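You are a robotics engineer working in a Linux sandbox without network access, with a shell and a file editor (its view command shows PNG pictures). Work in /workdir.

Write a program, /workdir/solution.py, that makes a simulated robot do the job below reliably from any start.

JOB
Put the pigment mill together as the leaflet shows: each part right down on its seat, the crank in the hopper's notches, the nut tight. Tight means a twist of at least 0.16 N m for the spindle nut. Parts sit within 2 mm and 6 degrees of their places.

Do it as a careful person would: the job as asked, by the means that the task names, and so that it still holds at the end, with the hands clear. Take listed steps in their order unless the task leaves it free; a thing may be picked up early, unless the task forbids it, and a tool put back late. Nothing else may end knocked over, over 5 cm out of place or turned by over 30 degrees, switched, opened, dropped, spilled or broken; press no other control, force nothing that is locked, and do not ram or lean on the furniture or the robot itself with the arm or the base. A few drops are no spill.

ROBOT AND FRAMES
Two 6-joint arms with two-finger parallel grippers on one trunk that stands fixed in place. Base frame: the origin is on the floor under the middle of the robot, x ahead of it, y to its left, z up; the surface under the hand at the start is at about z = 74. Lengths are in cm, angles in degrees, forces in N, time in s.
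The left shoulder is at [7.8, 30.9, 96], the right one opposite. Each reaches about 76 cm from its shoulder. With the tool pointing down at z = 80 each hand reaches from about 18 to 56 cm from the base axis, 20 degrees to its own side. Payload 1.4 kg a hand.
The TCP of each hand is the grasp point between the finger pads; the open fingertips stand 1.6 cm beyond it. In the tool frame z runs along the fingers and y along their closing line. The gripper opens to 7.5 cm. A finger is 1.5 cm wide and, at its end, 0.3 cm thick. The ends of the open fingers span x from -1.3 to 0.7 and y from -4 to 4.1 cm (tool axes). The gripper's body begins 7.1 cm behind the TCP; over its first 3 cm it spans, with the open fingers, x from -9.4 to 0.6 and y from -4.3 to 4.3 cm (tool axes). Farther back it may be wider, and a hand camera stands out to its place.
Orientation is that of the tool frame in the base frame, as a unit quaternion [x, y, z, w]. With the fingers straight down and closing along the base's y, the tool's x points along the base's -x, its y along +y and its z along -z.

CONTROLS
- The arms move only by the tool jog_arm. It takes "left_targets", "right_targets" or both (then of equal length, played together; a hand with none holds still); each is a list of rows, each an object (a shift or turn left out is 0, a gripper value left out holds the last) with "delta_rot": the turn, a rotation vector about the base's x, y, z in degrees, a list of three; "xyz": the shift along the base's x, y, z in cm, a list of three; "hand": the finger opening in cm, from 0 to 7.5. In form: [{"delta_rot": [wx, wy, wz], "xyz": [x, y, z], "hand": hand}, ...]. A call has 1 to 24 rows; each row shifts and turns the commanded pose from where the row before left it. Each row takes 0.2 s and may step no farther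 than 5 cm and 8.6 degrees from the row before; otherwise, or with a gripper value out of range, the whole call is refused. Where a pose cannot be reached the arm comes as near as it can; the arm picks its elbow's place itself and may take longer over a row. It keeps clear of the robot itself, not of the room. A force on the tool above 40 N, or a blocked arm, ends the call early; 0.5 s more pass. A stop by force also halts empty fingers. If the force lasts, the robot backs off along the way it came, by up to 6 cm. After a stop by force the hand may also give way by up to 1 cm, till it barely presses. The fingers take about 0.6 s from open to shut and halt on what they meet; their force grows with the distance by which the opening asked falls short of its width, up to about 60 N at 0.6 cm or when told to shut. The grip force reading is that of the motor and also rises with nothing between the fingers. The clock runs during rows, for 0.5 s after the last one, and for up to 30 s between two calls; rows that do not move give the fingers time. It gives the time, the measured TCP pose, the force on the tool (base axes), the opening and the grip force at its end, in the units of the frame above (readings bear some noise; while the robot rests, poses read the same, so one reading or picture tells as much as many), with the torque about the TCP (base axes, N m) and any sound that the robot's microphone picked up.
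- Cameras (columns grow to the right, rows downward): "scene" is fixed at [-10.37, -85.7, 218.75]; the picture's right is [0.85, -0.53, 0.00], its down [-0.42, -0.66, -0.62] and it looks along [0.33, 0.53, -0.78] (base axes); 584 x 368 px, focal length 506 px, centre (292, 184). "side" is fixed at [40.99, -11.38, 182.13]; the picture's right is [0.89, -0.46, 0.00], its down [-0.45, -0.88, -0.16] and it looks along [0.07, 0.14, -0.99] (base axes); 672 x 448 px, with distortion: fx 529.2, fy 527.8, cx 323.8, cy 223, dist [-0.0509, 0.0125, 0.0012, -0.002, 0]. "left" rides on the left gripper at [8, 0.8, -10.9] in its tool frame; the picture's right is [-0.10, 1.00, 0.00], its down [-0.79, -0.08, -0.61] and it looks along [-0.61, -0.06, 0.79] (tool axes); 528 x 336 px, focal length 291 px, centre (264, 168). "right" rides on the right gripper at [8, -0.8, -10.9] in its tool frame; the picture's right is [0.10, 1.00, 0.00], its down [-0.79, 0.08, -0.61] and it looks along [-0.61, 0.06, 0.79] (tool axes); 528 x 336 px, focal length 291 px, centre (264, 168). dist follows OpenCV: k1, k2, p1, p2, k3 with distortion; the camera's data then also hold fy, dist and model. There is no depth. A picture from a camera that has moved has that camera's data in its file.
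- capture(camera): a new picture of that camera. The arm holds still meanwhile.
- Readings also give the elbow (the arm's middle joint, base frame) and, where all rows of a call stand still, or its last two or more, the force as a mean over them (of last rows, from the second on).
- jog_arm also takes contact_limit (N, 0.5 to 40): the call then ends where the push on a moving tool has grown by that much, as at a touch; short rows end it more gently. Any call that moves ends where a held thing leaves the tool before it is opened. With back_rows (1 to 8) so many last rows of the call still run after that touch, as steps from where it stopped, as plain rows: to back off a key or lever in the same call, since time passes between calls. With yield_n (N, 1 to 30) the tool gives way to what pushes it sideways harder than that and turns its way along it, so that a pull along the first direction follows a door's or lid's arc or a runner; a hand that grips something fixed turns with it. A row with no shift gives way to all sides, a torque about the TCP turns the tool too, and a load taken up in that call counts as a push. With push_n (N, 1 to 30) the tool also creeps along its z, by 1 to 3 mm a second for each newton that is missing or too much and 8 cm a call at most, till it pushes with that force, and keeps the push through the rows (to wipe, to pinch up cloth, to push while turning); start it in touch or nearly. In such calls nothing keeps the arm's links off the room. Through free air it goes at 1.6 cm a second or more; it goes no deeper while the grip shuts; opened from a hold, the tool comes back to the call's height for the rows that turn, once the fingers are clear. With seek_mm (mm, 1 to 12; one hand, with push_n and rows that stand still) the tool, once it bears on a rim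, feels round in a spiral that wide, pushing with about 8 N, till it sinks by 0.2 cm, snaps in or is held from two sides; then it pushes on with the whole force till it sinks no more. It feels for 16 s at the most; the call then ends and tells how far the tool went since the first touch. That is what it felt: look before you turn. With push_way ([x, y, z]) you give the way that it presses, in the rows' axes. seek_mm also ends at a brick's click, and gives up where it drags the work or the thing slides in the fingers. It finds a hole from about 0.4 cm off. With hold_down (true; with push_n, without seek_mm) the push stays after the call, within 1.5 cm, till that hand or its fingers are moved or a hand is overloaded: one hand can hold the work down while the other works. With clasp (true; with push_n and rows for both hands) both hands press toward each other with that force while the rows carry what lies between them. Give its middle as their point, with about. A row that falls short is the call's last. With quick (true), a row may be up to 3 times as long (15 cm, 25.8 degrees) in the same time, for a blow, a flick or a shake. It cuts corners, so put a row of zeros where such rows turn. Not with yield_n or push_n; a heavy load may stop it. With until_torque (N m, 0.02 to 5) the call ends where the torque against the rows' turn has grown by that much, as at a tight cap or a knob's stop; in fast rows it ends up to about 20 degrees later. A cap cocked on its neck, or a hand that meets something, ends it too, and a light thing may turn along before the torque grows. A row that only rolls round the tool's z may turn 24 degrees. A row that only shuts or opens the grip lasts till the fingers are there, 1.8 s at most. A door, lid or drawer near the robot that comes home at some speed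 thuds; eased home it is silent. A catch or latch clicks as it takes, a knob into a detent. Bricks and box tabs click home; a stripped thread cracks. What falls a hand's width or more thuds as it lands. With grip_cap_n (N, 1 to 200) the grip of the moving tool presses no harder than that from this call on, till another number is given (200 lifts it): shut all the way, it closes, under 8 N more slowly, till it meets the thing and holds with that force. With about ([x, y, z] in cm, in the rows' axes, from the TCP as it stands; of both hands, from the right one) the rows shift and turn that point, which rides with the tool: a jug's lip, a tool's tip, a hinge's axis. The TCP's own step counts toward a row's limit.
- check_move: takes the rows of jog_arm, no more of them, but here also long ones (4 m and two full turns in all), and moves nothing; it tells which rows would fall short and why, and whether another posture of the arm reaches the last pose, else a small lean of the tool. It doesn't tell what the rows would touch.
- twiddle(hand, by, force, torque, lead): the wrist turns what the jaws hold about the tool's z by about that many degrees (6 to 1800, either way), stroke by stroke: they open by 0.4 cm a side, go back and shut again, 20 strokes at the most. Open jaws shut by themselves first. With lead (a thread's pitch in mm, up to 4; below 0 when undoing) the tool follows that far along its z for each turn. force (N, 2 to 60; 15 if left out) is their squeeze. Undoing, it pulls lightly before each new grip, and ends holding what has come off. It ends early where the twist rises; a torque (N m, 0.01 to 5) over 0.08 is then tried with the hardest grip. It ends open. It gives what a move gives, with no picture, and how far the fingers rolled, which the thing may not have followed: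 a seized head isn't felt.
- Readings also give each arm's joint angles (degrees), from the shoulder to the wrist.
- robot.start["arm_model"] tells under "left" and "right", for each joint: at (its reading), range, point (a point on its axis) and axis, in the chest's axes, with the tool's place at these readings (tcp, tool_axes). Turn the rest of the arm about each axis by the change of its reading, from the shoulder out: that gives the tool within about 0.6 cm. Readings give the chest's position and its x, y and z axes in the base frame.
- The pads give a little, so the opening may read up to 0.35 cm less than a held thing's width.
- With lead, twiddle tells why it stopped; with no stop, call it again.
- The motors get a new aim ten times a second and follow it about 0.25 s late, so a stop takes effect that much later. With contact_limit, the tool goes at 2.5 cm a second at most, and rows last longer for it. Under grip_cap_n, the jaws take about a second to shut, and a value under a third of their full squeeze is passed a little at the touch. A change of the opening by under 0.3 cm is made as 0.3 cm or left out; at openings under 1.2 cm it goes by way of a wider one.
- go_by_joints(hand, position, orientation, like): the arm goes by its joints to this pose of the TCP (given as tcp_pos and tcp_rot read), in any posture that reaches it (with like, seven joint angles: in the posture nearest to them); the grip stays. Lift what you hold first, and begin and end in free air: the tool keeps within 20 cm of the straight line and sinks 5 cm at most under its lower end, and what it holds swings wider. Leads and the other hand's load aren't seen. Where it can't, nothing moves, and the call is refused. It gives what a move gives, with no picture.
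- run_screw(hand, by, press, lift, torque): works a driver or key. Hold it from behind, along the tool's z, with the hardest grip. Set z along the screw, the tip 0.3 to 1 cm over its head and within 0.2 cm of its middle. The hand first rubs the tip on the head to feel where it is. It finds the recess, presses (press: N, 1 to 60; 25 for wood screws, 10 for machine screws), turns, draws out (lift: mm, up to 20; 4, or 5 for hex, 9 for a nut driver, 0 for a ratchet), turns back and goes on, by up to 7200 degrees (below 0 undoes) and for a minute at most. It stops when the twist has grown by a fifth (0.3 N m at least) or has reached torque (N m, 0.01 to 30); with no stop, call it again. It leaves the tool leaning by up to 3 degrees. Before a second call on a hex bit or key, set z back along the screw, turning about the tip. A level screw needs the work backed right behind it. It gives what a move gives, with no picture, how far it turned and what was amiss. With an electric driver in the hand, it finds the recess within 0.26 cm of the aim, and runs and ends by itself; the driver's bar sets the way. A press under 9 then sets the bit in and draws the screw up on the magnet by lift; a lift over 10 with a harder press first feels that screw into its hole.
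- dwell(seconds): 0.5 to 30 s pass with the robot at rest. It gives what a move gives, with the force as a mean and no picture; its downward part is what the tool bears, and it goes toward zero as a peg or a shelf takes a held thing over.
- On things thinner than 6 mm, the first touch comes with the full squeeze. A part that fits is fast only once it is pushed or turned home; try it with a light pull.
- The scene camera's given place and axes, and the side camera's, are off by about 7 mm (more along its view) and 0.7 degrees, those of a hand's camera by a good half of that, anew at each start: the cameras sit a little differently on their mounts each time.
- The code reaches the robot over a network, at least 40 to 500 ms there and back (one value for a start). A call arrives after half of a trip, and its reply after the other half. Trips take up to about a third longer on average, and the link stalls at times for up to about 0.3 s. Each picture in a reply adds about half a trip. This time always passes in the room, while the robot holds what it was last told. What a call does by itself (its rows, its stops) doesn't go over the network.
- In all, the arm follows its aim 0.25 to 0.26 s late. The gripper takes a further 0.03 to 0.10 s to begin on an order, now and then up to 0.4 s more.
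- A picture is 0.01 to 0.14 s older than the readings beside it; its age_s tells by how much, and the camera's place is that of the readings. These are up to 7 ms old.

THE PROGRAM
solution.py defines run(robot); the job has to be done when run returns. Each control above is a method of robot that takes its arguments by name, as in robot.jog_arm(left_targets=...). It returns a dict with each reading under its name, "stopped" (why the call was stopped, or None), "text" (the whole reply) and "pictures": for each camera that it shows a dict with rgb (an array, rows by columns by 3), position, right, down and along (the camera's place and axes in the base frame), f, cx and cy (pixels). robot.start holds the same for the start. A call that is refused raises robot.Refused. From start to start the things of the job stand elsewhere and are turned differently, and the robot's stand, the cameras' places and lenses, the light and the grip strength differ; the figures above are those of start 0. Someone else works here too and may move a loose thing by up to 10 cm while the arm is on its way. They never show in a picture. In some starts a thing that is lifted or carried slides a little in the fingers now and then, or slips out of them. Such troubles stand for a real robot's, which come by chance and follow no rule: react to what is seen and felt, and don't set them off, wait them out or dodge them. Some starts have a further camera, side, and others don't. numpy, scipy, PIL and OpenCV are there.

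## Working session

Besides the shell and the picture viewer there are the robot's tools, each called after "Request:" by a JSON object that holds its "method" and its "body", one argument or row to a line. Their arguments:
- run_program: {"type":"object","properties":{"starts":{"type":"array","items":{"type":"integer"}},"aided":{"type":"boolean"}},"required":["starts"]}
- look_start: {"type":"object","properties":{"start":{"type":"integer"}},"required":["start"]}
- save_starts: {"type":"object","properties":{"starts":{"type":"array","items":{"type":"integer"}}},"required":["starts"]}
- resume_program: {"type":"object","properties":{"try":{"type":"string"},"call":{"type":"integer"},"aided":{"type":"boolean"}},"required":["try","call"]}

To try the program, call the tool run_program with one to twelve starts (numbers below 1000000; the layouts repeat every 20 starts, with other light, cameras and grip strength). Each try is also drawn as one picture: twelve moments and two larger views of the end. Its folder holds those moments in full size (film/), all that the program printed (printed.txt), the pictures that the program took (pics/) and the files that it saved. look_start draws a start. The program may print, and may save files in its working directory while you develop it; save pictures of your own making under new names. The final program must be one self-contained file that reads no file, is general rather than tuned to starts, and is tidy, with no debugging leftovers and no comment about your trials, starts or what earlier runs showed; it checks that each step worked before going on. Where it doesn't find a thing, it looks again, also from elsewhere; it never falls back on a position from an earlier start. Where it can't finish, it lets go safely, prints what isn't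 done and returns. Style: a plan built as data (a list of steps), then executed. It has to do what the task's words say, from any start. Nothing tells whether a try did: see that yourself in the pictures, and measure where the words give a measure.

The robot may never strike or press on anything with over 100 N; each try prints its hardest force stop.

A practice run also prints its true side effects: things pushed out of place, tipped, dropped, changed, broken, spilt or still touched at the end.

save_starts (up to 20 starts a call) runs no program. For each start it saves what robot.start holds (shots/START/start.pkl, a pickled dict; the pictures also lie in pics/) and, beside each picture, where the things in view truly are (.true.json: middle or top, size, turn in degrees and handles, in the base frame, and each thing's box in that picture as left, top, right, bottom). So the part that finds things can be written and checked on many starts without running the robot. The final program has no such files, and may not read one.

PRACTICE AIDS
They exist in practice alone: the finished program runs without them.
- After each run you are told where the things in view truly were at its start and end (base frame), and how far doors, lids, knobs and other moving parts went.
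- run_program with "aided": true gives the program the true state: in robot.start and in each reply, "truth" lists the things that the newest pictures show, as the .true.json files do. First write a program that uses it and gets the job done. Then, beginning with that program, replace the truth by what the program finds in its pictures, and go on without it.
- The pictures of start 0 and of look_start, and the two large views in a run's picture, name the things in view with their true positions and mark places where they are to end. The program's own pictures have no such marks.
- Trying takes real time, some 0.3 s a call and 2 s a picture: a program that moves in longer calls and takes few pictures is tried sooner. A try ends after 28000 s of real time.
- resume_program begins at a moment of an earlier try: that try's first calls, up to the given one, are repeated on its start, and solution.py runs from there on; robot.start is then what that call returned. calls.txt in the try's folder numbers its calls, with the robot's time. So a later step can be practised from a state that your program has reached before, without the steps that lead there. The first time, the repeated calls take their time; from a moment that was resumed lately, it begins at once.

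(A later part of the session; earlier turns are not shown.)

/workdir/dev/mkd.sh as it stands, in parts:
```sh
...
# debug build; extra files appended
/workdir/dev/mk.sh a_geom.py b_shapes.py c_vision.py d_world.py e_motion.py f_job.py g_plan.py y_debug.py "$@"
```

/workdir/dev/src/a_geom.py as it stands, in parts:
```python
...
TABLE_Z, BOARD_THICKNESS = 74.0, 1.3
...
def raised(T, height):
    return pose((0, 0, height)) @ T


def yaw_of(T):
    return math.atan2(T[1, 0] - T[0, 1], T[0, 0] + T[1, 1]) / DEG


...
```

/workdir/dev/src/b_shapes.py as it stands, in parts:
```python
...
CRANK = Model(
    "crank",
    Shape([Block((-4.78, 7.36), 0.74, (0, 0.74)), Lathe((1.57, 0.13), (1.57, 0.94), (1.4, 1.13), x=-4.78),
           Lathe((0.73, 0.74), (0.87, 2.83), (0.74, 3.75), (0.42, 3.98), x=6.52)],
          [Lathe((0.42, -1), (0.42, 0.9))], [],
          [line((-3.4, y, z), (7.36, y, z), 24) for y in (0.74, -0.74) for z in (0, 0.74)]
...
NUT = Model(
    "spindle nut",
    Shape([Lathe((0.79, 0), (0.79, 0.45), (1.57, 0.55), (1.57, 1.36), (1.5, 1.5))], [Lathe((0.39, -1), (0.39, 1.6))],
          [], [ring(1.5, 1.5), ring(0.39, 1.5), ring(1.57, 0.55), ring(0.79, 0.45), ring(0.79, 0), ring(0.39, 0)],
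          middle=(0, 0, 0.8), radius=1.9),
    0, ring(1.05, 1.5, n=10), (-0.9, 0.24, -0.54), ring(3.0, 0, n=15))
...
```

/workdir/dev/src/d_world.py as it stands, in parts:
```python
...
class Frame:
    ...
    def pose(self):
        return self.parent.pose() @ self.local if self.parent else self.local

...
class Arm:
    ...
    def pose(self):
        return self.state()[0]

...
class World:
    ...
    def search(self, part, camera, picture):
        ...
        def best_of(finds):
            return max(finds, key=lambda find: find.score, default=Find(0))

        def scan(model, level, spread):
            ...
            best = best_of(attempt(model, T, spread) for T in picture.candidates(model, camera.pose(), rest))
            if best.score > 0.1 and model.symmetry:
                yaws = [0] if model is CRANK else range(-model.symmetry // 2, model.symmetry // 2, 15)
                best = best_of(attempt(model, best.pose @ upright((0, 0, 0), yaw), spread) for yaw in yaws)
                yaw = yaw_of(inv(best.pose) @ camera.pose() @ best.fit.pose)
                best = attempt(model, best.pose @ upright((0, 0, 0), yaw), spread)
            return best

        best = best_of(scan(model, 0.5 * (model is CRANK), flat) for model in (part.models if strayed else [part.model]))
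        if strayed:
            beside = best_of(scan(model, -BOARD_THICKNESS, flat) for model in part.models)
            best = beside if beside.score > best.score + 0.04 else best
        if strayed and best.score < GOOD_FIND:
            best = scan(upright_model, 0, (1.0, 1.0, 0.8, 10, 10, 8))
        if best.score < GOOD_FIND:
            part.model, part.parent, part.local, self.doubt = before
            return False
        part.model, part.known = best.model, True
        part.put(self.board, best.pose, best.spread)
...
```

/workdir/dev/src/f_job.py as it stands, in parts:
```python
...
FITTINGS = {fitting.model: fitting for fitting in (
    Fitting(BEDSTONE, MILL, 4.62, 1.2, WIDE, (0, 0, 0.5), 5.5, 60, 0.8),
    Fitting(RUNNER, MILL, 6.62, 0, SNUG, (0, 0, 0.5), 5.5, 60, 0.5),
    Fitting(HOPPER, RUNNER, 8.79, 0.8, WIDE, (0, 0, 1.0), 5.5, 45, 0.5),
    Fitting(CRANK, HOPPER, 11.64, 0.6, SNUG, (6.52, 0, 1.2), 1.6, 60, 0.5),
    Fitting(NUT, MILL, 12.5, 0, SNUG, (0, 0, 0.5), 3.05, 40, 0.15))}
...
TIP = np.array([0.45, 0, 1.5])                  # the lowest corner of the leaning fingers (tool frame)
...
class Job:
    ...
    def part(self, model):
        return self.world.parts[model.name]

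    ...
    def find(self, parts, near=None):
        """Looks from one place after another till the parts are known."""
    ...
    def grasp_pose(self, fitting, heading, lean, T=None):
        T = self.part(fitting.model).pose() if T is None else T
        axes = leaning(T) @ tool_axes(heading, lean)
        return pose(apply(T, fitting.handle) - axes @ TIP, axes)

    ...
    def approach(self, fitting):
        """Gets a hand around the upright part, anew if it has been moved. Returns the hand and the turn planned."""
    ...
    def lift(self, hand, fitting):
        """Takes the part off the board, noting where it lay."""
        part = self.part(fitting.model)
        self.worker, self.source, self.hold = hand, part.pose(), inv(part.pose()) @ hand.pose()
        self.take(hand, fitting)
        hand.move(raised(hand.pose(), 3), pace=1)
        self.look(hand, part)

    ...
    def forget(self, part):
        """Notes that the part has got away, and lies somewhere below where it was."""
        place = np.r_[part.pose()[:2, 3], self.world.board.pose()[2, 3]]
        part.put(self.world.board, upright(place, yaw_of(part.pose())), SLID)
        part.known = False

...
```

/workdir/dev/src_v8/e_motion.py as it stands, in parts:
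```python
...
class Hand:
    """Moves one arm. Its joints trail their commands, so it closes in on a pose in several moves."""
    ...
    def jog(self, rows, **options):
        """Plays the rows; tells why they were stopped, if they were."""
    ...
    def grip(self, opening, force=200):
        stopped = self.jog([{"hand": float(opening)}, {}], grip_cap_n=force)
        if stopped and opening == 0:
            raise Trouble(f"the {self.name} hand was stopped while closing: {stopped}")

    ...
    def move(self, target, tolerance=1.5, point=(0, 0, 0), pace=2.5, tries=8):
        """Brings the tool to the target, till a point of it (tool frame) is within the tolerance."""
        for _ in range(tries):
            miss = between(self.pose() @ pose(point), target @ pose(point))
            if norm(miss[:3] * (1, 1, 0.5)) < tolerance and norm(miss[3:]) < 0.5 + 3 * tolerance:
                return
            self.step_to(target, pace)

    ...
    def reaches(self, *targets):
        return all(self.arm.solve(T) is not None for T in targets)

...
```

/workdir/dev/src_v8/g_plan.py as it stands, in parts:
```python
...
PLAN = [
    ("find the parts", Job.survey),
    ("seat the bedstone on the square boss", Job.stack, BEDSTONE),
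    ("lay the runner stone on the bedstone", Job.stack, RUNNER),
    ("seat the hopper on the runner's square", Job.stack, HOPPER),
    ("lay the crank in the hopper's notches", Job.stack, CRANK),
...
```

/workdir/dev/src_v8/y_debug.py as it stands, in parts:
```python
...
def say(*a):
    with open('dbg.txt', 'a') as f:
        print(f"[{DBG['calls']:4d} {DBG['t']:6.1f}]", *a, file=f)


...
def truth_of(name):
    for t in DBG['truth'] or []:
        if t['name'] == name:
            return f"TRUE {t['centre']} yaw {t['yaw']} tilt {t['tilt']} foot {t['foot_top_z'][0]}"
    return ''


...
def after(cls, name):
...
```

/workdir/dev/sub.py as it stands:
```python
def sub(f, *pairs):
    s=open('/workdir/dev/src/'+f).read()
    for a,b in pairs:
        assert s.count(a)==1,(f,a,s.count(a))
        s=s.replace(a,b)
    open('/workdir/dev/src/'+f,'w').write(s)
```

```bash
cd /workdir/dev/src; sed -n 1,330p f_job.py
```

```text
# ---------------------------------------------------------------- the job

@dataclass(frozen=True)
class Fitting:
    """How a part is gripped and where it goes."""
    model: Model
    on: Model                      # the part that it turns with
    seat: float                    # height of its seat above the mill's underside
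    key: float                     # how far above the seat its key begins to engage
    aim: float                     # how well its hole has to be centred over the spindle
    handle: tuple                  # where the fingertips go
    width: float
    squeeze: float
    push: float                    # how far the hand may be commanded beyond the seat


SNUG, WIDE = 0.12, 0.3
FITTINGS = {fitting.model: fitting for fitting in (
    Fitting(BEDSTONE, MILL, 4.62, 1.2, WIDE, (0, 0, 0.5), 5.5, 60, 0.8),
    Fitting(RUNNER, MILL, 6.62, 0, SNUG, (0, 0, 0.5), 5.5, 60, 0.5),
    Fitting(HOPPER, RUNNER, 8.79, 0.8, WIDE, (0, 0, 1.0), 5.5, 45, 0.5),
    Fitting(CRANK, HOPPER, 11.64, 0.6, SNUG, (6.52, 0, 1.2), 1.6, 60, 0.5),
    Fitting(NUT, MILL, 12.5, 0, SNUG, (0, 0, 0.5), 3.05, 40, 0.15))}
ROLL_HANDLES = {FLIPPED_NUT: (0, 0, 0.4), NUT_ON_RIM: (0, 0, 1.35)}

TIP = np.array([0.45, 0, 1.5])                  # the lowest corner of the leaning fingers (tool frame)
SPINDLE_TIP, THREAD_TOP, PITCH = 14.12, 13.22, 0.125
MOST_LEAN = 62                                  # beyond this the hand's camera comes near the board
ROLL = (50, -34)                                # the leans between which a toppled part is rolled over
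BACKLASH = 4                                    # the runner lags so far behind the crank
STIFFNESS = 16                                  # N for each cm that a hand trails its command
TIGHT = 0.32                                    # N m, with a margin over the 0.16 asked for

SLID = (0.4, 0.4, 0.4, 7, 7, 3)                 # how far off a part may be that is loose or held,
PIVOTED = (0.7, 0.7, 0.5, 13, 13, 6)            # that has been pushed round in the fingers,
YIELDED = (0.35, 0.35, 0.35, 1.2, 1.2, 1.2)     # that is seen from an arm under load,
HUNG = (0.02, 0.02, 0.6, 0.3, 0.3, 3)           # or that has caught on the spindle


class Job:
    def __init__(self, robot):
        self.world = World(robot.start)
        self.hands = [Hand(robot, self.world, arm) for arm in self.world.arms]
        self.mill = self.part(MILL)
        self.crank_yaw = self.worker = self.source = self.hold = None
        for arm in self.world.arms:
            self.world.track(arm, arm.camera, Picture(robot.start["pictures"][arm.name]))

    def part(self, model):
        return self.world.parts[model.name]

    def other(self, hand):
        return self.hands[hand is self.hands[0]]

    def by_distance(self, point):
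        """The hands, first the one whose shoulder is nearer to the point."""
        return sorted(self.hands, key=lambda hand: norm(hand.arm.points[0] - point))

    def safe_height(self):
        return self.world.board.pose()[2, 3] + 19

    def on_mill(self, part):
        """The part's pose relative to the mill base."""
        return inv(self.mill.pose()) @ part.pose()

    def height(self, part):
        return self.on_mill(part)[2, 3]

    def is_on_spindle(self, part, depth):
        return self.height(part) < SPINDLE_TIP - depth and norm(self.on_mill(part)[:2, 3]) < 0.7

    def is_mounted(self, part):
        return part in self.world.stacked(self.mill)

    # ------------------------------------------------------------ looking

    def look(self, hand, loose=None, turned=None, wanted=()):
        """Takes a picture and updates all that it shows. Tells for each known part whether it was seen in its place.

        The loose part may have shifted, the turned one may have any yaw, and the wanted ones are searched for.
        """
        world, camera, picture = self.world, hand.arm.camera, hand.picture()
        known = sorted((part for part in world.parts.values() if part.known), key=lambda part: part is loose)
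        for part in known:
            world.line_up(part, camera, picture)
        seen = {}
        for part in known:
            if part is turned:
                world.check_yaw(part, camera, picture)
            if part is self.mill:
                seen[part] = world.track(part, camera, picture, [YIELDED], hand.arm)
            elif part is not loose:
                seen[part] = world.track(part, camera, picture)
            elif part.parent is self.other(hand).arm:
                seen[part] = world.track(part, camera, picture, [YIELDED], part.parent)
            else:
                slacks = {world.board: [SLID], hand.arm: [SLID, PIVOTED]}.get(part.parent, [HUNG, SLID])
                seen[part] = world.track(part, camera, picture, slacks)
                if seen[part] and part.model is HOPPER:
                    world.sharpen_yaw(part, camera, picture)
        for part in world.parts.values():
            strayed = seen.get(part) is False and part.parent is world.board and part is not self.mill
            if strayed or (part in wanted and not part.known):
                world.search(part, camera, picture)
        return seen

    def confirm(self, part, turned=None):
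        """Both cameras look at the part; tells whether either saw it. A held part's own hand sees it best."""
        seen = self.look(self.worker, part, turned)[part]
        placed = seen and part.parent is self.worker.arm
        return self.look(self.other(self.worker), None if placed else part, turned)[part] or seen

    def lookouts(self, near=None):
        """Poses to search from, with their hands: first around a point, then all over the table."""
        height = self.world.board.pose()[2, 3] + 21
        if near is not None:
            hand = self.by_distance(near)[0]
            for back, swing in ((9, 0), (12, 25), (12, -25)):
                heading = hand.bearing(near) + swing
                place = np.r_[near[:2], height] - turn((0, 0, heading)) @ (back, 0, 0)
                yield hand, pose(place, tool_axes(heading, 14))
        for x, y, heading in ((43, 14, -20), (47, 26, 0), (33, 22, -10), (50, 18, 10), (38, 44, 15), (36, 12, -35)):
            for hand in self.hands:
                yield hand, pose((x, hand.side * y, height), tool_axes(hand.side * heading, 12))

    def find(self, parts, near=None):
        """Looks from one place after another till the parts are known."""
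        for hand, lookout in self.lookouts(near):
            if all(part.known for part in parts):
                return
            if hand.reaches(lookout):
                self.make_room(hand, lookout)
                hand.travel(lookout, self.safe_height())
                self.look(hand, wanted=parts)
        missing = [part.name for part in parts if not part.known]
        if missing:
            raise Trouble("cannot find the " + " and the ".join(missing))

    def make_room(self, hand, target):
        other = self.other(hand)
        if norm((other.pose() - target)[:2, 3]) < 20:
            self.park(other)

    def park(self, hand):
        height = self.safe_height()
        hand.travel(pose((36, hand.side * 30, height + 4), tool_axes(0, 15)), height)

    def watch(self, hand):
        """Puts a hand beside the mill, its camera on the spindle."""
        axis = self.mill.pose()[:3, 3]
        for swing, lean in ((28, 40), (20, 40), (28, 48), (10, 45)):
            heading = hand.bearing(axis) - hand.side * swing
            post = pose(axis + turn((0, 0, heading)) @ (-13, 0, 17.5), tool_axes(heading, lean))
            if hand.reaches(post):
                if norm(between(hand.pose(), post)) > 5:
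                    hand.travel(post, self.safe_height())
                top = self.world.stacked(self.mill)[-1]
                self.look(hand, turned=top if top.model in (MILL, RUNNER, HOPPER) else None)
                return
        raise Trouble(f"the {hand.name} hand cannot get a view of the mill")

    # ------------------------------------------------------------ picking up

    def grasp_pose(self, fitting, heading, lean, T=None):
        T = self.part(fitting.model).pose() if T is None else T
        axes = leaning(T) @ tool_axes(heading, lean)
        return pose(apply(T, fitting.handle) - axes @ TIP, axes)

    def final_yaws(self, fitting):
        """The yaws (base frame) at which the part may sit. The crank is to lie as it does in the kit."""
        if fitting.model is NUT:
            return yaw_of(self.part(NUT).pose()) + np.arange(-90, 91, 10)
        yaw = yaw_of(self.part(fitting.on).pose())
        if fitting.model in (BEDSTONE, RUNNER):
            return yaw + np.arange(0, 360, 90)
        if fitting.model is HOPPER:
            return yaw + 90 * round(wrap(self.crank_yaw - yaw) / 90) + np.array([0, 180])
        return [yaw + 180 * round(wrap(self.crank_yaw - yaw) / 180)]

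    def is_clear(self, tool, opening, but):
        points = apply(tool, hand_points(opening))
        return not any(part.shape.holds(apply(inv(part.pose()), points), 0.6).any()
                       for part in self.world.parts.values() if part.known and part is not but)

    def plan_grasp(self, fitting):
        """The hand, its heading and lean, such that it can both take the part and put it on the mill."""
        part, axis = self.part(fitting.model), self.mill.pose()[:3, 3]
        place, yaw, options = part.pose()[:3, 3], yaw_of(part.pose()), []
        for hand, lean, heading, final in itertools.product(self.hands, (40, 46, 52), yaw + np.arange(0, 360, 6),
                                                            self.final_yaws(fitting)):
            swing, off = wrap(heading - hand.bearing(place)), wrap(heading + final - yaw - hand.bearing(axis))
            cost = (swing ** 2 + 3 * off ** 2 + 0.8 * wrap(final - yaw) ** 2 + 150 * (lean - 40)
                    + 3000 * (hand.side * (place - axis)[1] < 0))
            if fitting.model is CRANK:      # it cannot roll in fingers that close along its arm
                cost += 300 * abs(wrap(heading - yaw + 90, 180))
            if abs(swing) < 85 and abs(off) < 50:
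                options.append((cost, hand, wrap(heading), lean, final))
        for _, hand, heading, lean, final in sorted(options, key=lambda option: option[0]):
            grasp = self.grasp_pose(fitting, heading, lean)
            put = [self.grasp_pose(fitting, heading + final - yaw, lean, upright(axis + (0, 0, z), final))
                   for z in (fitting.seat, SPINDLE_TIP + 2)]
            if (all(self.is_clear(raised(grasp, z), fitting.width + 2, part) for z in (0, 2, 4, 7))
                    and hand.reaches(*put, grasp, raised(grasp, put[1][2, 3] - grasp[2, 3]))):
                return hand, heading, lean, final - yaw
        raise Trouble(f"no way to grip the {part.name}")

    def overview(self, hand, fitting, heading, lean):
        """A pose over the part from which the hand's camera looks down on it as steeply as it can."""
        for steep in (20, 28, lean):
            view = self.grasp_pose(fitting, heading, steep) @ pose((0, 0, -6 - (steep - 20) / 10))
            if hand.reaches(view) and self.is_clear(view, Hand.OPEN, self.part(fitting.model)):
                return view
        return raised(self.grasp_pose(fitting, heading, lean), 7)

    def close_in(self, hand, fitting, heading, lean):
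        """Brings open fingers around the part, looking on the way. Tells whether the part stayed in its place."""
        part = self.part(fitting.model)
        planned, above = part.pose(), 3.5 if fitting.model in (CRANK, HOPPER) else 2.2
        self.watch(self.other(hand))
        hand.grip(min(Hand.OPEN, fitting.width + 2.5))
        hand.travel(self.overview(hand, fitting, heading, lean), self.safe_height(), 0.8)
        for height, tolerance, pace in ((above, 0.25, 1.5), (0.3, 0.15, 0.6), (0, 0.12, 0.3)):
            seen = self.look(hand, part, turned=part if height == above else None)[part]
            change = between(planned, part.pose())
            elsewhere = norm(change[:3]) > 1.5 or norm(change[3:]) > 15 or part.model is not fitting.model
            if elsewhere or not seen:
                part.known = elsewhere
                hand.move(raised(hand.pose(), max(0.0, planned[2, 3] + 10 - hand.pose()[2, 3])))
                return False
            hand.move(raised(self.grasp_pose(fitting, heading, lean), height), tolerance, TIP, pace)
        return True

    def approach(self, fitting):
        """Gets a hand around the upright part, anew if it has been moved. Returns the hand and the turn planned."""
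        part = self.part(fitting.model)
        for _ in range(9):
            if not part.known:
                self.find([part], part.pose()[:3, 3])
            if part.model is not fitting.model:
                self.roll_over(replace(fitting, model=part.model, handle=ROLL_HANDLES[part.model]))
                continue
            hand, heading, lean, turning = self.plan_grasp(fitting)
            if self.close_in(hand, fitting, heading, lean):
                return hand, turning
        raise Trouble(f"the {part.name} does not stay where it is seen")

    def take(self, hand, fitting):
        hand.grip(0, fitting.squeeze)
        self.part(fitting.model).hand_over(hand.arm, (0.15, 0.15, 0.1, 2, 2, 1.5))
        self.check_grip(hand, fitting)

    def lift(self, hand, fitting):
        """Takes the part off the board, noting where it lay."""
        part = self.part(fitting.model)
        self.worker, self.source, self.hold = hand, part.pose(), inv(part.pose()) @ hand.pose()
        self.take(hand, fitting)
        hand.move(raised(hand.pose(), 3), pace=1)
        self.look(hand, part)

    def holds(self, hand, fitting):
        return abs(hand.arm.opening - fitting.width) < 0.55

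    def check_grip(self, hand, fitting):
        if not self.holds(hand, fitting):
            raise Trouble(f"the {fitting.model.name} is not in the {hand.name} hand")

    # ------------------------------------------------------------ righting a toppled part

    def plan_roll(self, fitting):
        """The hand, and its headings for taking the part and for setting it down; the latter runs across the table."""
        part = self.part(fitting.model)
        place, yaw = part.pose()[:3, 3], yaw_of(part.pose())

        def fits(hand, heading, leans):
            grasps = [raised(self.grasp_pose(fitting, heading, lean), z) for lean in leans for z in (0, 4)]
            return hand.reaches(*grasps) and all(self.is_clear(T, fitting.width + 2, part) for T in grasps)

        across = sorted(range(-120, 121, 10), key=lambda heading: abs(abs(heading) - 80))
        for reverse, hand in itertools.product((0, 180), self.by_distance(place)):
            for last in (heading for heading in across if fits(hand, heading, ROLL)):
                first = wrap(yaw + reverse) if part.model.symmetry else last
                if abs(first - last) < 120 and fits(hand, first, ROLL[:1]):
                    return hand, first, last
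        raise Trouble(f"no way to turn the {part.name} over")

    def roll_over(self, fitting):
        """Takes the part with the fingers leaning forward, and sets it down a quarter turn on."""
        part = self.part(fitting.model)
        hand, first, last = self.plan_roll(fitting)
        if self.close_in(hand, fitting, first, ROLL[0]):
            self.lift(hand, fitting)
            for lean, height in ((ROLL[0], 4), (ROLL[1], 4), (ROLL[1], 2)):
                hand.move(raised(self.grasp_pose(fitting, last, lean, self.source), height), 0.4, TIP, pace=1.5)
            self.set_down(hand, fitting, self.world.board, self.height(part) - 4)
            self.forget(part)

    # ------------------------------------------------------------ putting on the spindle

    def observe(self, hand, fitting):
        """Both cameras look at the held part."""
        part = self.part(fitting.model)
        self.check_grip(hand, fitting)
        part.loosen((0.03, 0.03, 0.03, 0.5, 0.5, 0.3))
        if not self.confirm(part):
            raise Trouble(f"lost sight of the {part.name}")
        if fitting.aim == SNUG and self.is_on_spindle(part, 1.3):
            self.world.centre(part, self.mill)

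    def bring(self, hand, part, height, yaw, tolerance, tries=10):
        """Brings the held part upright onto the spindle's axis, at a height and yaw relative to the mill."""
        target = self.mill.pose() @ upright((0, 0, height), yaw) @ inv(part.local)
        if 180 - tilt_of(target) > MOST_LEAN:
            raise Trouble(f"the {part.name} has turned too far in the fingers")
        hand.move(target, tolerance, part.local[:3, 3], tries=tries)

    def sink(self, hand, part, height, stride, push=0.5, behind=0.0):
        """Lowers the held part to a height, or till it bears or skids. Returns how far the hand trails its command."""
        free, track = None, None
        while behind < push and self.height(part) - behind > height + 0.1:
            before = self.height(part)
            drop = min(stride if behind < 0.3 else 0.25, before - behind - height)
            hand.step_to(raised(hand.pose(), -drop), pace=0.5)
            behind = max(0.0, behind + drop - (before - self.height(part)) - 0.04)
            if behind < 0.05 or free is None:
                free, track = min(hand.arm.force[2], np.inf if free is None else free + 1), hand.pose()
            elif behind > 0.12 and (hand.arm.force[2] - free > STIFFNESS * push - 2
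                                    or norm((hand.pose() - track)[:2, 3]) > push):
                break
```

```bash
cd /workdir/dev/src; sed -n 331,660p f_job.py
```

```text
        return behind

    def thread_on(self, hand, fitting, yaw):
        """Gets the part's hole over the spindle's tip."""
        part = self.part(fitting.model)
        self.bring(hand, part, SPINDLE_TIP + 1.8, yaw, 0.5)
        self.observe(hand, fitting)
        for _ in range(6):
            for _ in range(3):
                self.bring(hand, part, SPINDLE_TIP + 0.4, yaw, 0.07)
                self.observe(hand, fitting)
                if norm(self.on_mill(part)[:2, 3]) < fitting.aim:
                    break
            for height in (0.05, -0.3):
                self.bring(hand, part, SPINDLE_TIP + height, yaw, 0.0, tries=1)
            behind = self.sink(hand, part, SPINDLE_TIP - 1.0, 0.35)
            self.observe(hand, fitting)
            if self.is_on_spindle(part, 0.35):
                return
            hand.step_to(raised(hand.pose(), behind + 0.8), pace=0.5)
        raise Trouble(f"the {part.name} does not go onto the spindle")

    def press(self, hand, fitting, behind=0.0):
        """Pushes the held part toward its seat, and looks. Returns how far the hand trails its command."""
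        behind = self.sink(hand, self.part(fitting.model), fitting.seat - 1.0, 0.35, fitting.push, behind)
        hand.arm.forget_play(0.6)
        self.observe(hand, fitting)
        return behind

    def stir(self, hand, part, yaw, sweep):
        """Works the held part round the spindle's axis under a light push, till its key drops in."""
        start = self.height(part)
        for x, y, way in ((0, 0, 0), (0, 0, 1), (0, 0, -1), (1, 0, 0), (0, 1, 1), (-1, 0, 0), (0, -1, -1), (0, 0, 0)):
            height = self.height(part) + np.clip((hand.arm.force[2] - 5) / STIFFNESS, -0.2, 0.15)
            place = upright((0.2 * x, 0.2 * y, height), yaw + way * sweep)
            hand.step_to(self.mill.pose() @ place @ inv(part.local), pace=1)
            if self.height(part) < start - 0.4:
                return

    def ease(self, hand, behind):
        """Takes the push off the held part."""
        for lift in (behind, 0.2, 0.2, 0.2):
            hand.step_to(raised(hand.pose(), lift), pace=0.5)
            if hand.arm.force[2] < 4.5:
                return

    def settle(self, hand, fitting, yaw):
        """Lowers the part along the spindle and onto its seat, feeling for its key."""
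        part, ready = self.part(fitting.model), fitting.seat + fitting.key + 0.35
        for sweep in (4, 7, 10):
            behind = self.sink(hand, part, ready, 1.5, push=0.8)
            self.observe(hand, fitting)
            if self.height(part) < ready + 0.5:
                if fitting.key:
                    self.bring(hand, part, ready - 0.1, yaw, 0.08, tries=4)
                behind = self.press(hand, fitting)
            if not self.is_down(fitting, 0.3):
                self.stir(hand, part, yaw, sweep)
                behind = self.press(hand, fitting, max(0.0, hand.arm.force[2] / STIFFNESS))
            down = self.is_down(fitting, 0.3)
            self.ease(hand, behind)
            if down:
                return
            self.bring(hand, part, self.height(part) + 0.5, yaw, 0.08, tries=2)
        raise Trouble(f"the {part.name} does not go down to its seat")

    def let_go(self, hand, fitting):
        """Opens the fingers, lifts them off what is under their tips, and draws them back."""
        hand.grip(min(Hand.OPEN, fitting.width + 1.4))
        hand.step_to(raised(hand.pose(), 0.7), pace=0.5)
        hand.move(hand.pose() @ pose((0, 0, -5.5)), pace=1.2)

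    def mount(self, fitting, yaw=None):
        """Notes that the part has been left on the spindle, as it is turned now or at the yaw given."""
        part, height = self.part(fitting.model), THREAD_TOP if fitting.model is NUT else fitting.seat
        place = self.mill.pose() @ upright((0, 0, height), yaw_of(self.on_mill(part)) if yaw is None else yaw)
        part.put(self.part(fitting.on), place, (0.02, 0.02, 0.04, 0.1, 0.1, 2))

    def forget(self, part):
        """Notes that the part has got away, and lies somewhere below where it was."""
        place = np.r_[part.pose()[:2, 3], self.world.board.pose()[2, 3]]
        part.put(self.world.board, upright(place, yaw_of(part.pose())), SLID)
        part.known = False

    def is_down(self, fitting, gap):
        """Whether the part is level on the axis, and no farther from its seat than the gap."""
        T = self.on_mill(self.part(fitting.model))
        return -0.5 < T[2, 3] - fitting.seat < gap and tilt_of(T) < 5 and norm(T[:2, 3]) < 0.5

    def is_seated(self, fitting):
        return self.is_mounted(self.part(fitting.model)) and self.is_down(fitting, 0.2)

    def nearest_yaw(self, fitting, yaw):
        """The final yaw, relative to the mill, that is nearest to a yaw in the base frame."""
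        return min(self.final_yaws(fitting), key=lambda final: abs(wrap(final - yaw))) - yaw_of(self.mill.pose())

    def carry(self, fitting):
        """Takes the part and gets it onto the spindle. Returns its yaw on the mill."""
        part = self.part(fitting.model)
        hand, turning = self.approach(fitting)
        self.lift(hand, fitting)
        hand.move(raised(hand.pose(), SPINDLE_TIP + 1.8 - self.height(part)), 1.0, pace=1.8)
        self.check_grip(hand, fitting)
        yaw = self.nearest_yaw(fitting, yaw_of(self.source) + turning)
        self.thread_on(hand, fitting, yaw)
        return yaw

    def is_at(self, hand, fitting):
        return norm(apply(hand.pose(), TIP) - apply(self.part(fitting.model).pose(), fitting.handle)) < 2

    def reach_in(self, hand, fitting, grasp):
        """Brings open fingers around a part that is on the spindle."""
        grasp = inv(self.mill.pose()) @ grasp
        hand.grip(min(Hand.OPEN, fitting.width + 2.2))
        hand.travel(self.mill.pose() @ grasp @ pose((0, 0, -5)), self.safe_height(), 0.3)
        self.look(hand)
        hand.move(self.mill.pose() @ grasp @ pose((0, 0, -1.5)), 0.3, TIP, pace=1)
        hand.move(self.mill.pose() @ grasp, 0.15, TIP, pace=1)

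    def put_back(self, hand, fitting):
        """Returns the held part to where it was taken from, on a slant that lays it flat if it droops."""
        part, clear = self.part(fitting.model), SPINDLE_TIP + 2
        hand.move(raised(hand.pose(), max(0.0, clear - self.height(part))), 0.8, pace=1)
        for back, height in ((1, clear), (1, 8), (0.4, 4), (0, 1.5)):
            hand.move(self.source @ pose((-back * fitting.handle[0], 0, height)) @ self.hold, 0.5, pace=1.5)
        self.set_down(hand, fitting, self.world.board, -1.0)

    def set_down(self, hand, fitting, support, height):
        """Lowers the held part till it bears on what is under it, and leaves it there."""
        part = self.part(fitting.model)
        with contextlib.suppress(Trouble):
            self.sink(hand, part, height, 0.35, 0.3)
        part.hand_over(support, SLID)
        self.let_go(hand, fitting)

    def recover(self, fitting):
        """After trouble with a part: frees the hand, and makes sure whether the part is on the spindle."""
        part, hand = self.part(fitting.model), self.worker
        if hand and part.parent is hand.arm:
            hand.jog([{}] * 4)
            if not self.holds(hand, fitting):
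                if norm(self.on_mill(part)[:2, 3]) < 1:
                    self.mount(fitting)
                else:
                    hand.grip(Hand.OPEN)
            elif self.is_on_spindle(part, 1.0) and self.height(part) < fitting.seat + fitting.key + 1.5:
                self.set_down(hand, fitting, self.part(fitting.on), fitting.seat)
            else:
                self.put_back(hand, fitting)
        if self.is_mounted(part):
            if self.is_at(hand, fitting):
                self.let_go(hand, fitting)
            self.watch(self.other(hand))
            if self.confirm(part, turned=part) and self.height(part) > fitting.seat - 0.5:
                return
        self.forget(part)

    def persevere(self, fitting, action):
        for attempt in range(7):
            try:
                if attempt:
                    self.recover(fitting)
                return action()
            except Trouble as trouble:
                print(f"Trouble with the {fitting.model.name}: {trouble}.")
        raise Trouble(f"gave up on the {fitting.model.name}")

    # ------------------------------------------------------------ turning the nut

    def nut_pose(self, heading):
        """The tool around the nut, high enough for the fingertips to pass over the crank."""
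        return raised(self.grasp_pose(FITTINGS[NUT], heading, 40), 0.35)

    def swing(self, hand, angle, stride, **options):
        """Turns the hand about the spindle, following its thread; below 0 is clockwise, and down."""
        mill, start = self.mill.pose(), hand.pose()
        angles = np.linspace(0, angle, math.ceil(abs(angle) / stride) + 1)[1:]
        return hand.glide([mill @ upright((0, 0, a * PITCH / 360), a) @ inv(mill) @ start for a in angles], **options)

    def regrip_nut(self, hand, heading, squeeze):
        """Swings the open fingers over the crank to the heading, and takes the nut where the camera sees it."""
        nut, start = self.part(NUT), hand.heading()
        hand.grip(5.2)
        headings = np.linspace(start, heading, math.ceil(abs(heading - start) / 7.5) + 1)
        path = [raised(self.nut_pose(h), 0.9) for h in (start, *headings)]
        if hand.glide(path + [raised(self.nut_pose(heading), 0.25)]):
            raise Trouble(f"the {hand.name} hand was stopped beside the nut")
        nut.loosen((0, 0, 0.03, 0, 0, 0))
        if not self.look(hand, turned=self.part(RUNNER))[nut]:
            raise Trouble("lost sight of the nut")
        hand.move(self.nut_pose(heading), 0.13, TIP, tries=3)
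        hand.move(self.nut_pose(heading), 0.4, TIP, tries=2)
        hand.grip(0, squeeze)
        self.check_grip(hand, FITTINGS[NUT])

    def snug(self, hand, idle):
        """Turns the nut in small steps till the twist, less the arm's own friction, says that it is tight."""
        twists = [0.0]
        while twists[-1] < TIGHT and len(twists) < 26 and self.holds(hand, FITTINGS[NUT]):
            self.swing(hand, -1.5, 2)
            twists.append(hand.arm.torque[2] - idle)
        self.swing(hand, 1.5, 2)
        return np.mean(sorted(twists)[-3:]) > 0.75 * TIGHT

    def run_down(self, gap):
        """Turns the nut stroke by stroke till it is this near to its seat or, with no gap, till it is tight."""
        hand, nut, fitting, idle = self.worker, self.part(NUT), FITTINGS[NUT], [0.08]
        middle = hand.bearing(self.mill.pose()[:3, 3])
        self.park(self.other(hand))
        if not self.is_at(hand, fitting):
            self.reach_in(hand, fitting, self.nut_pose(middle))
        for _ in range(45):
            self.regrip_nut(hand, middle + 34, 20)
            left = self.height(nut) - fitting.seat
            if self.height(nut) > THREAD_TOP - 0.1:
                hand.step_to(raised(hand.pose(), -0.12))
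            binds = self.swing(hand, -74, 6.8 if gap else 3.2, until_torque=0.15) or left < -0.06
            if gap and left < (0.2 if binds else gap):
                return self.let_go(hand, fitting)
            if not binds:
                idle.append(hand.arm.torque[2])
                continue
            self.regrip_nut(hand, middle + 18, 30)
            if not self.is_seated(fitting):
                self.swing(hand, 16, 4)
            elif not gap and self.snug(hand, np.median(idle)):
                return self.let_go(hand, fitting)
        raise Trouble("the nut does not go down")

    # ------------------------------------------------------------ turning the crank

    def crank_error(self):
        """Looks from both sides. Returns the turns that bring crank and runner to where the leaflet has them."""
        for hand in self.hands:
            self.watch(hand)
            self.look(hand, turned=self.part(RUNNER))
        mill, runner, crank = (yaw_of(self.part(model).pose()) for model in (MILL, RUNNER, CRANK))
        return wrap(self.crank_yaw + wrap(mill - self.crank_yaw, 90) - crank), wrap(mill - runner, 90)

    def turn_crank(self, hand, heading, angle, beyond):
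        """Turns the crank by its knob: first beyond the angle, to take hopper and runner along, then back."""
        fitting = FITTINGS[CRANK]
        self.reach_in(hand, fitting, raised(self.grasp_pose(fitting, heading, 40), 0.6))
        hand.grip(0, 15)
        self.check_grip(hand, fitting)
        start, yaw = inv(self.mill.pose()) @ hand.pose(), yaw_of(self.on_mill(self.part(CRANK)))
        for stroke, reached in ((angle + beyond, angle + beyond), (-beyond, angle)):
            self.swing(hand, stroke, 3)
            hand.move(self.mill.pose() @ upright((0, 0, 0), reached) @ start, 0.12, tries=2)
        for model in (RUNNER, HOPPER, CRANK):
            self.mount(FITTINGS[model], yaw + angle)

    # ------------------------------------------------------------ the steps of the plan

    def survey(self):
        self.find(list(self.world.parts.values()))
        for hand in self.hands:
            self.watch(hand)
        self.crank_yaw = yaw_of(self.part(CRANK).pose())

    def stack(self, model):
        fitting, part = FITTINGS[model], self.part(model)

        def attempt():
            if self.is_seated(fitting):
                return
            if self.is_mounted(part):
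                lean = np.clip(self.worker.lean(), 40, 46)
                self.reach_in(self.worker, fitting, self.grasp_pose(fitting, self.worker.heading(), lean))
                yaw = self.nearest_yaw(fitting, yaw_of(part.pose()))
                self.take(self.worker, fitting)
            else:
                yaw = self.carry(fitting)
            self.settle(self.worker, fitting, yaw)
            self.mount(fitting)
            self.let_go(self.worker, fitting)
            if not (self.confirm(part) and self.is_seated(fitting)):
                raise Trouble(f"the {part.name} is not on its seat")

        self.persevere(fitting, attempt)

    def screw_nut(self, gap):
        fitting, nut = FITTINGS[NUT], self.part(NUT)

        def attempt():
            if not self.is_mounted(nut):
                self.carry(fitting)
                self.sink(self.worker, nut, THREAD_TOP - 0.35, 0.15, fitting.push)
                self.swing(self.worker, -30, 6)
                self.mount(fitting)
            self.run_down(gap)

        self.persevere(fitting, attempt)

    def straighten_crank(self):
        for _ in range(4):
            error, lag = self.crank_error()
            if abs(error) < 2 and abs(lag) < 3.5:
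                return
            knob = apply(self.part(CRANK).pose(), FITTINGS[CRANK].handle)
            hand = self.by_distance(knob)[0]
            try:
                self.turn_crank(hand, hand.bearing(knob) - error / 2, error, math.copysign(BACKLASH, error + lag))
            except Trouble as trouble:
                print(f"Trouble with the crank: {trouble}.")
            self.let_go(hand, FITTINGS[CRANK])
        print(f"The crank is left {self.crank_error()[0]:.0f} degrees from where the leaflet has it.")

    def inspect(self):
        seen = [self.look(hand) for hand in self.hands]
        loose = [model.name for model, fitting in FITTINGS.items()
                 if not (self.is_seated(fitting) and any(view[self.part(model)] for view in seen))]
        if loose:
            raise Trouble("not seen on its seat: " + ", ".join(loose))

    def withdraw(self):
        """Sets down whatever is still held, and takes both hands away."""
        for hand in self.hands:
            try:
                for fitting in FITTINGS.values():
                    if self.part(fitting.model).parent is hand.arm:
                        self.recover(fitting)
                hand.grip(Hand.OPEN)
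                self.park(hand)
            except Trouble as trouble:
                print(f"While withdrawing: {trouble}.")
```

```bash
cd /workdir/dev/src; cat y_debug.py z_stress.py z_yaw.py z_exp.py
```

```text
# ================================================================ development hooks
import pickle, time, sys
np.set_printoptions(suppress=True, precision=2, linewidth=220)
LOG = []
DBG = dict(n=0, calls=0, truth=None, t=0.0, snap=True)


def draw(world, arm, pic, scale=2):
    im = cv2.resize((255 * (pic.rgb / 255) ** .7).astype(np.uint8), None, fx=scale, fy=scale, interpolation=cv2.INTER_CUBIC)
    for t in [arm] + [p for p in world.parts.values() if p.known and not isinstance(p.parent, Part)]:
        T = inv(arm.camera.pose()) @ t.pose()
        E = world.visible_edges(t, arm.camera, pic)(T)
        if len(E) < 2:
            continue
        uv, n, _ = pic.marks(T, E)
        off, w = pic.nearest_edges(uv, n, 1)
        for p, o, ww in zip(uv, off, w):
            cv2.circle(im, tuple(int(x) for x in np.round(((p + .5) * scale - .5) * 16)), int(7 * scale), (0, 255, 0) if ww > .2 and abs(o) < .8 else (255, 0, 0), -1, cv2.LINE_AA, 4)
    return im


class Spy:
    def __init__(self, robot):
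        self.robot, self.start, self.Refused = robot, robot.start, robot.Refused

    def __getattr__(self, name):
        f = getattr(self.robot, name)

        def call(**kw):
            r = f(**kw)
            DBG['calls'] += 1
            DBG['t'] = r.get('time_s', DBG['t'])
            DBG['last'] = r
            LOG.append((name, kw, {k: ({c: {a: b for a, b in d.items() if a != 'rgb'} for c, d in v.items()} if k == 'pictures' else v) for k, v in r.items()}))
            if r.get('truth'):
                DBG['truth'] = r.get('truth')
            if r.get('stopped'):
                say('   STOPPED', r['stopped'][:90])
            for l in r['text'].splitlines():
                if 'sound' in l.lower() or 'heard' in l.lower():
                    say('   SOUND', l)
            return r
        return call


def say(*a):
    with open('dbg.txt', 'a') as f:
        print(f"[{DBG['calls']:4d} {DBG['t']:6.1f}]", *a, file=f)


def print(*a, **k):
    import builtins
    builtins.print(*a, **k)
    if 'file' not in k:
        say('PRINT', *a)


def truth_of(name):
    for t in DBG['truth'] or []:
        if t['name'] == name:
            return f"TRUE {t['centre']} yaw {t['yaw']} tilt {t['tilt']} foot {t['foot_top_z'][0]}"
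    return ''


def debug_rel(job, part, hand):
    T = job.on_mill(part)
    say(f"   {part.name} rel {T[:3, 3]} yaw {yaw_of(part.pose()):.1f} (mill {yaw_of(job.mill.pose()):.1f}) tilt {turn_of(leaning(T))[:2]}",
        truth_of(part.name), 'F', hand.arm.force, 'w', hand.arm.opening)


def after(cls, name):
    def deco(post):
        f = getattr(cls, name)

        def g(self, *a, **k):
            DBG['caller_' + name] = sys._getframe(1).f_code.co_name
            r = f(self, *a, **k)
            post(self, r, *a, **k)
            return r
        setattr(cls, name, g)
    return deco


NOTES = []


@after(Hand, 'picture')
def _(self, r):
    DBG['pic'] = r
    NOTES.clear()


SCORES = []


@after(World, 'fit')
def _(self, r, thing, *a):
    SCORES.append((DBG['caller_fit'], r.score))


@after(World, 'track')
def _(self, r, thing, *a):
    sc = [s for c, s in SCORES if c == 'track']
    SCORES.clear()
    if r is not None or sc[0]:
        NOTES.append(f"{thing.name[:4]} {'/'.join('%.2f' % s for i, s in enumerate(sc) if i == 0 or s > sc[0] + .06 or i > 1)}{'' if r else '!' if r is False else '?'}")


@after(World, 'sharpen_yaw')
def _(self, r, part, *a):
    NOTES.append(f"y{yaw_of(part.pose()):.0f}")


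@after(World, 'check_yaw')
def _(self, r, part, *a):
    NOTES.append(f"Y:{part.name[:4]} {yaw_of(part.pose()):.0f}")


@after(World, 'search')
def _(self, r, part, *a):
    best = max([s for c, s in SCORES if c == 'attempt'], default=0)
    SCORES.clear()
    NOTES.append(f"S:{part.name[:4]} {best:.2f}" + (f"@{part.pose()[:3, 3].round(1)} y{yaw_of(part.pose()):.0f} t{tilt_of(part.pose()):.0f}" if r else ''))


@after(Job, 'look')
def _(job, r, hand, *a, **k):
    tag = DBG['caller_look'].strip('<>').replace('close_in', 'approach')
    say(DBG['n'], hand.name, tag, ' '.join(NOTES))
    if DBG['snap'] and (tag != 'regrip_nut' or DBG['n'] % 5 == 0):
        cv2.imwrite(f"v{DBG['n']:03d}_{hand.name[0]}_{tag}.jpg", draw(job.world, hand.arm, DBG['pic'])[..., ::-1], [1, 88])
    DBG['n'] += 1


@after(Job, 'snug')
def _(job, r, hand, idle):
    say('SNUG', r, 'idle', idle)


@after(Job, 'observe')
def _(job, r, hand, fitting):
    debug_rel(job, job.part(fitting.model), hand)


@after(Job, 'sink')
def _(job, r, hand, part, *a, **k):
    say('    sink', round(job.height(part), 2), 'behind', round(r, 2), job.on_mill(part)[:2, 3], hand.arm.force)


@after(Job, 'plan_grasp')
def _(job, r, fitting):
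    say('PLAN', fitting.model.name, r[0].name, np.array(r[1:]), truth_of(fitting.model.name))


@after(Job, 'swing')
def _(job, r, hand, *a, **k):
    tr = {t['name'][:4]: t['yaw'] for t in DBG['truth'] or [] if t['name'] in ('spindle nut', 'crank', 'mill base')}
    say('    swing hd', round(hand.heading(), 1), 'z', round(job.height(job.part(NUT)), 3), 'F', hand.arm.force, 'T', hand.arm.torque, 'w', hand.arm.opening, DBG['last'][hand.name + '_finger_force'], tr)


def save_state(job, name):
    w = job.world
    st = dict(doubt=w.doubt, board=w.board.local, crank_yaw=job.crank_yaw, calls=DBG['calls'], lead=[h.aim for h in job.hands],
              arms=[(a.errors, a.camera.local, a.angles) for a in w.arms], worker=job.hands.index(job.worker) if job.worker else None, source=job.source,
              parts={n: (p.local, p.known, w.members.index(p.parent) if p.parent else None) for n, p in w.parts.items()}, start=dict(job.hands[0].robot.start))
    pickle.dump(st, open(f'state_{name}.pkl', 'wb'))
    say('SAVED', name)


def load_state(robot):
    st = pickle.loads(STATE)
    robot.start = st['start']
    job = Job(robot)
    w = job.world
    w.board.local, job.crank_yaw, job.source = st['board'], st['crank_yaw'], st.get('source')
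    job.worker = None if st.get('worker') is None else job.hands[st['worker']]
    for a, h, (e, c, q), lead in zip(w.arms, job.hands, st['arms'], st['lead']):
        a.errors, a.camera.local, a.angles, a.cache, h.aim = e, c, q, None, lead
    for n, (T, known, parent) in st['parts'].items():
        p = w.parts[n]
        p.local, p.known, p.parent = T, known, None if parent is None else w.members[parent]
    w.doubt = st['doubt']
    DBG['calls'] = st['calls']
    job.hands[0].jog([{}])
    return job


def logged(i, step):
    def action(job, *a):
        step[1](job, *a)
        if a and isinstance(a[0], Model):
            debug_rel(job, job.part(a[0]), job.hands[0])
        save_state(job, str(i))
    return (step[0], action) + tuple(step[2:])


PLAN[:] = [logged(i, s) for i, s in enumerate(PLAN)]
plain_run = run


def run(robot):
    try:
        plain_run(Spy(robot))
    finally:
        pickle.dump((dict(robot.start), LOG), open('log.pkl', 'wb'))


@after(Job, 'stir')
def _(job, r, hand, part, yaw, sweep):
    say('    STIR', sweep, job.on_mill(part)[:3, 3], hand.arm.force, 'lean', round(hand.lean()))

RNG = [None]
plain_settle, plain_bring, plain_stir, plain_thread = Job.settle, Job.bring, Job.stir, Job.thread_on
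ST = dict(bias=None, fail=set(), back=set(), noStir=False)


def s_settle(job, hand, fitting, yaw):
    rng = RNG[0]
    if not fitting.key:
        return plain_settle(job, hand, fitting, yaw)
    a, r = rng.uniform(0, 6.28), rng.choice([0, 0.35, 0.45])
    dy = rng.choice([-1, 1]) * rng.uniform(4, 7) * (rng.random() < 0.7 or r == 0)
    if fitting.model.name not in ST['fail'] and rng.random() < 0.1:
        dy = 25
    ST['fail'].add(fitting.model.name)
    ST['bias'] = np.array([r * math.cos(a), r * math.sin(a), 0])
    say('STRESS', fitting.model.name, ST['bias'], round(dy, 1))
    try:
        return plain_settle(job, hand, fitting, yaw + dy)
    finally:
        ST['bias'] = None


def s_bring(job, hand, part, height, yaw, tolerance, tries=10):
    if ST['bias'] is not None and tries == 4:
        b, ST['bias'] = ST['bias'], None
        return hand.move(job.mill.pose() @ upright(b + (0, 0, height), yaw) @ inv(part.local), tolerance, part.local[:3, 3], tries=tries)
    return plain_bring(job, hand, part, height, yaw, tolerance, tries)


def s_thread(job, hand, fitting, yaw):
    plain_thread(job, hand, fitting, yaw)
    if fitting.model.name not in ST['back'] and RNG[0].random() < 0.12:
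        ST['back'].add(fitting.model.name)
        raise Trouble('STRESS put back')


Job.settle, Job.bring, Job.thread_on = s_settle, s_bring, s_thread
PLAN[:] = PLAN[:5]
dbg_run = run


def run(robot):
    RNG[0] = np.random.default_rng(int(abs(sum(robot.start['left_tcp_pos'])) * 100))
    dbg_run(robot)

RNG = [None]
plain_final = Job.final_yaws
ST = {}


def s_final(job, fitting):
    r = plain_final(job, fitting)
    return r + ST['off'] if fitting.model is RUNNER else r


@after(Job, 'crank_error')
def _(job, r):
    say('CRANKERR', np.array(r), {t['name'][:4]: t['yaw'] for t in DBG['truth'] or []})


Job.final_yaws = s_final
dbg_run = run


def run(robot):
    rng = np.random.default_rng(int(abs(sum(robot.start['left_tcp_pos'])) * 100))
    ST['off'] = rng.choice([-1, 1]) * rng.choice([3, 4, 6, 9, 14])
    say('OFFSET', ST['off'])
    dbg_run(robot)

def run(robot):
    job = load_state(Spy(robot))
    L, R = job.hands
    f = FITTINGS[4]; nut = job.part(NUT); mill = job.mill
    print([t for t in DBG['truth'] or [] if 'nut' in t['name']])
    def tr(n): return [(t['yaw'], t['foot_top_z'][0]) for t in DBG['truth'] or [] if t['name'] == n]
    def rep(tag):
        say(tag, 'hd', round(yaw_of(R.pose() @ inv(pose(R=tool_axes(0, 46)))), 1), 'nut', job.on_mill(nut)[:3, 3], 'F', R.arm.force, 'T', R.arm.torque, 'w', R.arm.opening, DBG['last']['right_finger_force'], tr('spindle nut'), tr('crank'), tr('mill base'))
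    def G(hd, z):
        return job.grasp_pose(f, hd, 46, mill.pose() @ upright((0, 0, z)))
    z = job.on_mill(nut)[2, 3]
    nut.hand_over(mill, (0.02, 0.02, 0.05, .5, .5, 1))
    R.grip(4.6)
    hi, lo = 80, -20
    R.move(G(hi, z), 0.15, TIP)
    for k in range(30):
        R.grip(0, 12)
        T0 = R.pose(); M = mill.pose()
        near = z < 12.47
        st = R.glide([M @ upright((0, 0, -a * .125 / 360), -a) @ inv(M) @ T0 for a in np.linspace(0, hi - lo, 48 if near else 15)[1:]], until_torque=0.12 if near else 0.2); rep('turned')
        if st:
            break
        R.grip(4.6); z -= 100 * .125 / 360
        R.glide([G(a, z) for a in np.linspace(lo, hi, 15)[1:]])
        nut.loosen((0.02, 0.02, 0.05, .3, .3, 0))
        if k % 3 == 0 or z < 12.55:
            job.look(R, nut, tag='open'); z = job.on_mill(nut)[2, 3]; say('   z', z, 'seat', job.seat_height(f))
        R.move(G(hi, z), 0.15, TIP, tries=3)
    print([t for t in DBG['truth'] or [] if 'nut' in t['name']])
    R.grip(4.6); rep('open')
    hd = yaw_of(R.pose() @ inv(pose(R=tool_axes(0, 46))))
    R.glide([G(a, z) for a in np.linspace(hd, 60, 15)[1:]]); job.look(R, nut, tag='open'); job.look(L, nut, tag='open'); z = job.on_mill(nut)[2, 3]; say('   z', z, 'seat', job.seat_height(f))
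    R.move(G(60, z), 0.1, TIP)
    save_state(job, 'snug')
    for force in (8, 15, 30, 60):
        R.grip(0, force); rep(f'shut {force}')
        for i in range(10):
            M = mill.pose()
            R.glide([M @ upright((0, 0, 0), -2) @ inv(M) @ R.pose(), ]); rep('  step')
```

```bash
cd /workdir/dev; python3 - <<'E'
from sub import sub
sub('d_world.py',("""        best = best_of(scan(model, 0.5 * (model is CRANK), flat) for model in (part.models if strayed else [part.model]))
""","""        models = part.models if strayed else [part.model]
        best = best_of(scan(model, 0.5 * (model is CRANK), flat) for model in models)
"""),("beside = best_of(scan(model, -BOARD_THICKNESS, flat) for model in part.models)","beside = best_of(scan(model, -BOARD_THICKNESS, flat) for model in models)"))
E
cat > src/z_topple.py <<'E'

RNG = [None]


def topple(job):
    rng, fitting, nut = RNG[0], FITTINGS[NUT], job.part(NUT)
    for k in range(4):
        hand, _ = job.approach(fitting)
        say('APPROACHED', nut.pose()[:3, 3], truth_of(NUT.name))
        if k == 3:
            break
        job.lift(hand, fitting)
        head = -80 * hand.side * -1 if False else None
        h = rng.choice([2.0, 6, 12, 15])
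        lean = rng.choice([40, 10, -30, -34])
        for heading in (80, 70, 60, -80, 90, 50, -60):
            T0 = raised(job.grasp_pose(fitting, heading, 40, job.source), 6)
            T = raised(job.grasp_pose(fitting, heading, lean, job.source), max(h, 3))
            if hand.reaches(T0, T):
                hand.move(T0, 0.5, TIP)
                hand.move(T, 0.5, TIP)
                break
        else:
            say('no roll')
        say('DROP', h, lean, heading)
        hand.grip(Hand.OPEN)
        hand.jog([{}] * 6)
        hand.move(raised(hand.pose(), 6))
        job.forget(nut)
        job.find([nut], nut.pose()[:3, 3])
        say('FOUND', nut.models.index(nut.model), nut.pose()[:3, 3], round(yaw_of(nut.pose())), truth_of(NUT.name))


@after(Job, 'roll_over')
def _(job, r, fitting):
    say('ROLLED', truth_of(NUT.name))


@after(Job, 'plan_roll')
def _(job, r, fitting):
    say('PLANROLL', r[0].name, r[1:], job.part(NUT).models.index(job.part(NUT).model), truth_of(NUT.name))


PLAN[:] = [PLAN[0], ('topple', topple)]
dbg_run = run


def run(robot):
    RNG[0] = np.random.default_rng(int(abs(sum(robot.start['left_tcp_pos'])) * 100))
    dbg_run(robot)
E
./mkd.sh z_topple.py; awk 'length>120{print FILENAME": "FNR}' src/[a-g]_*.py
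```

```text
1901 solution.py
```

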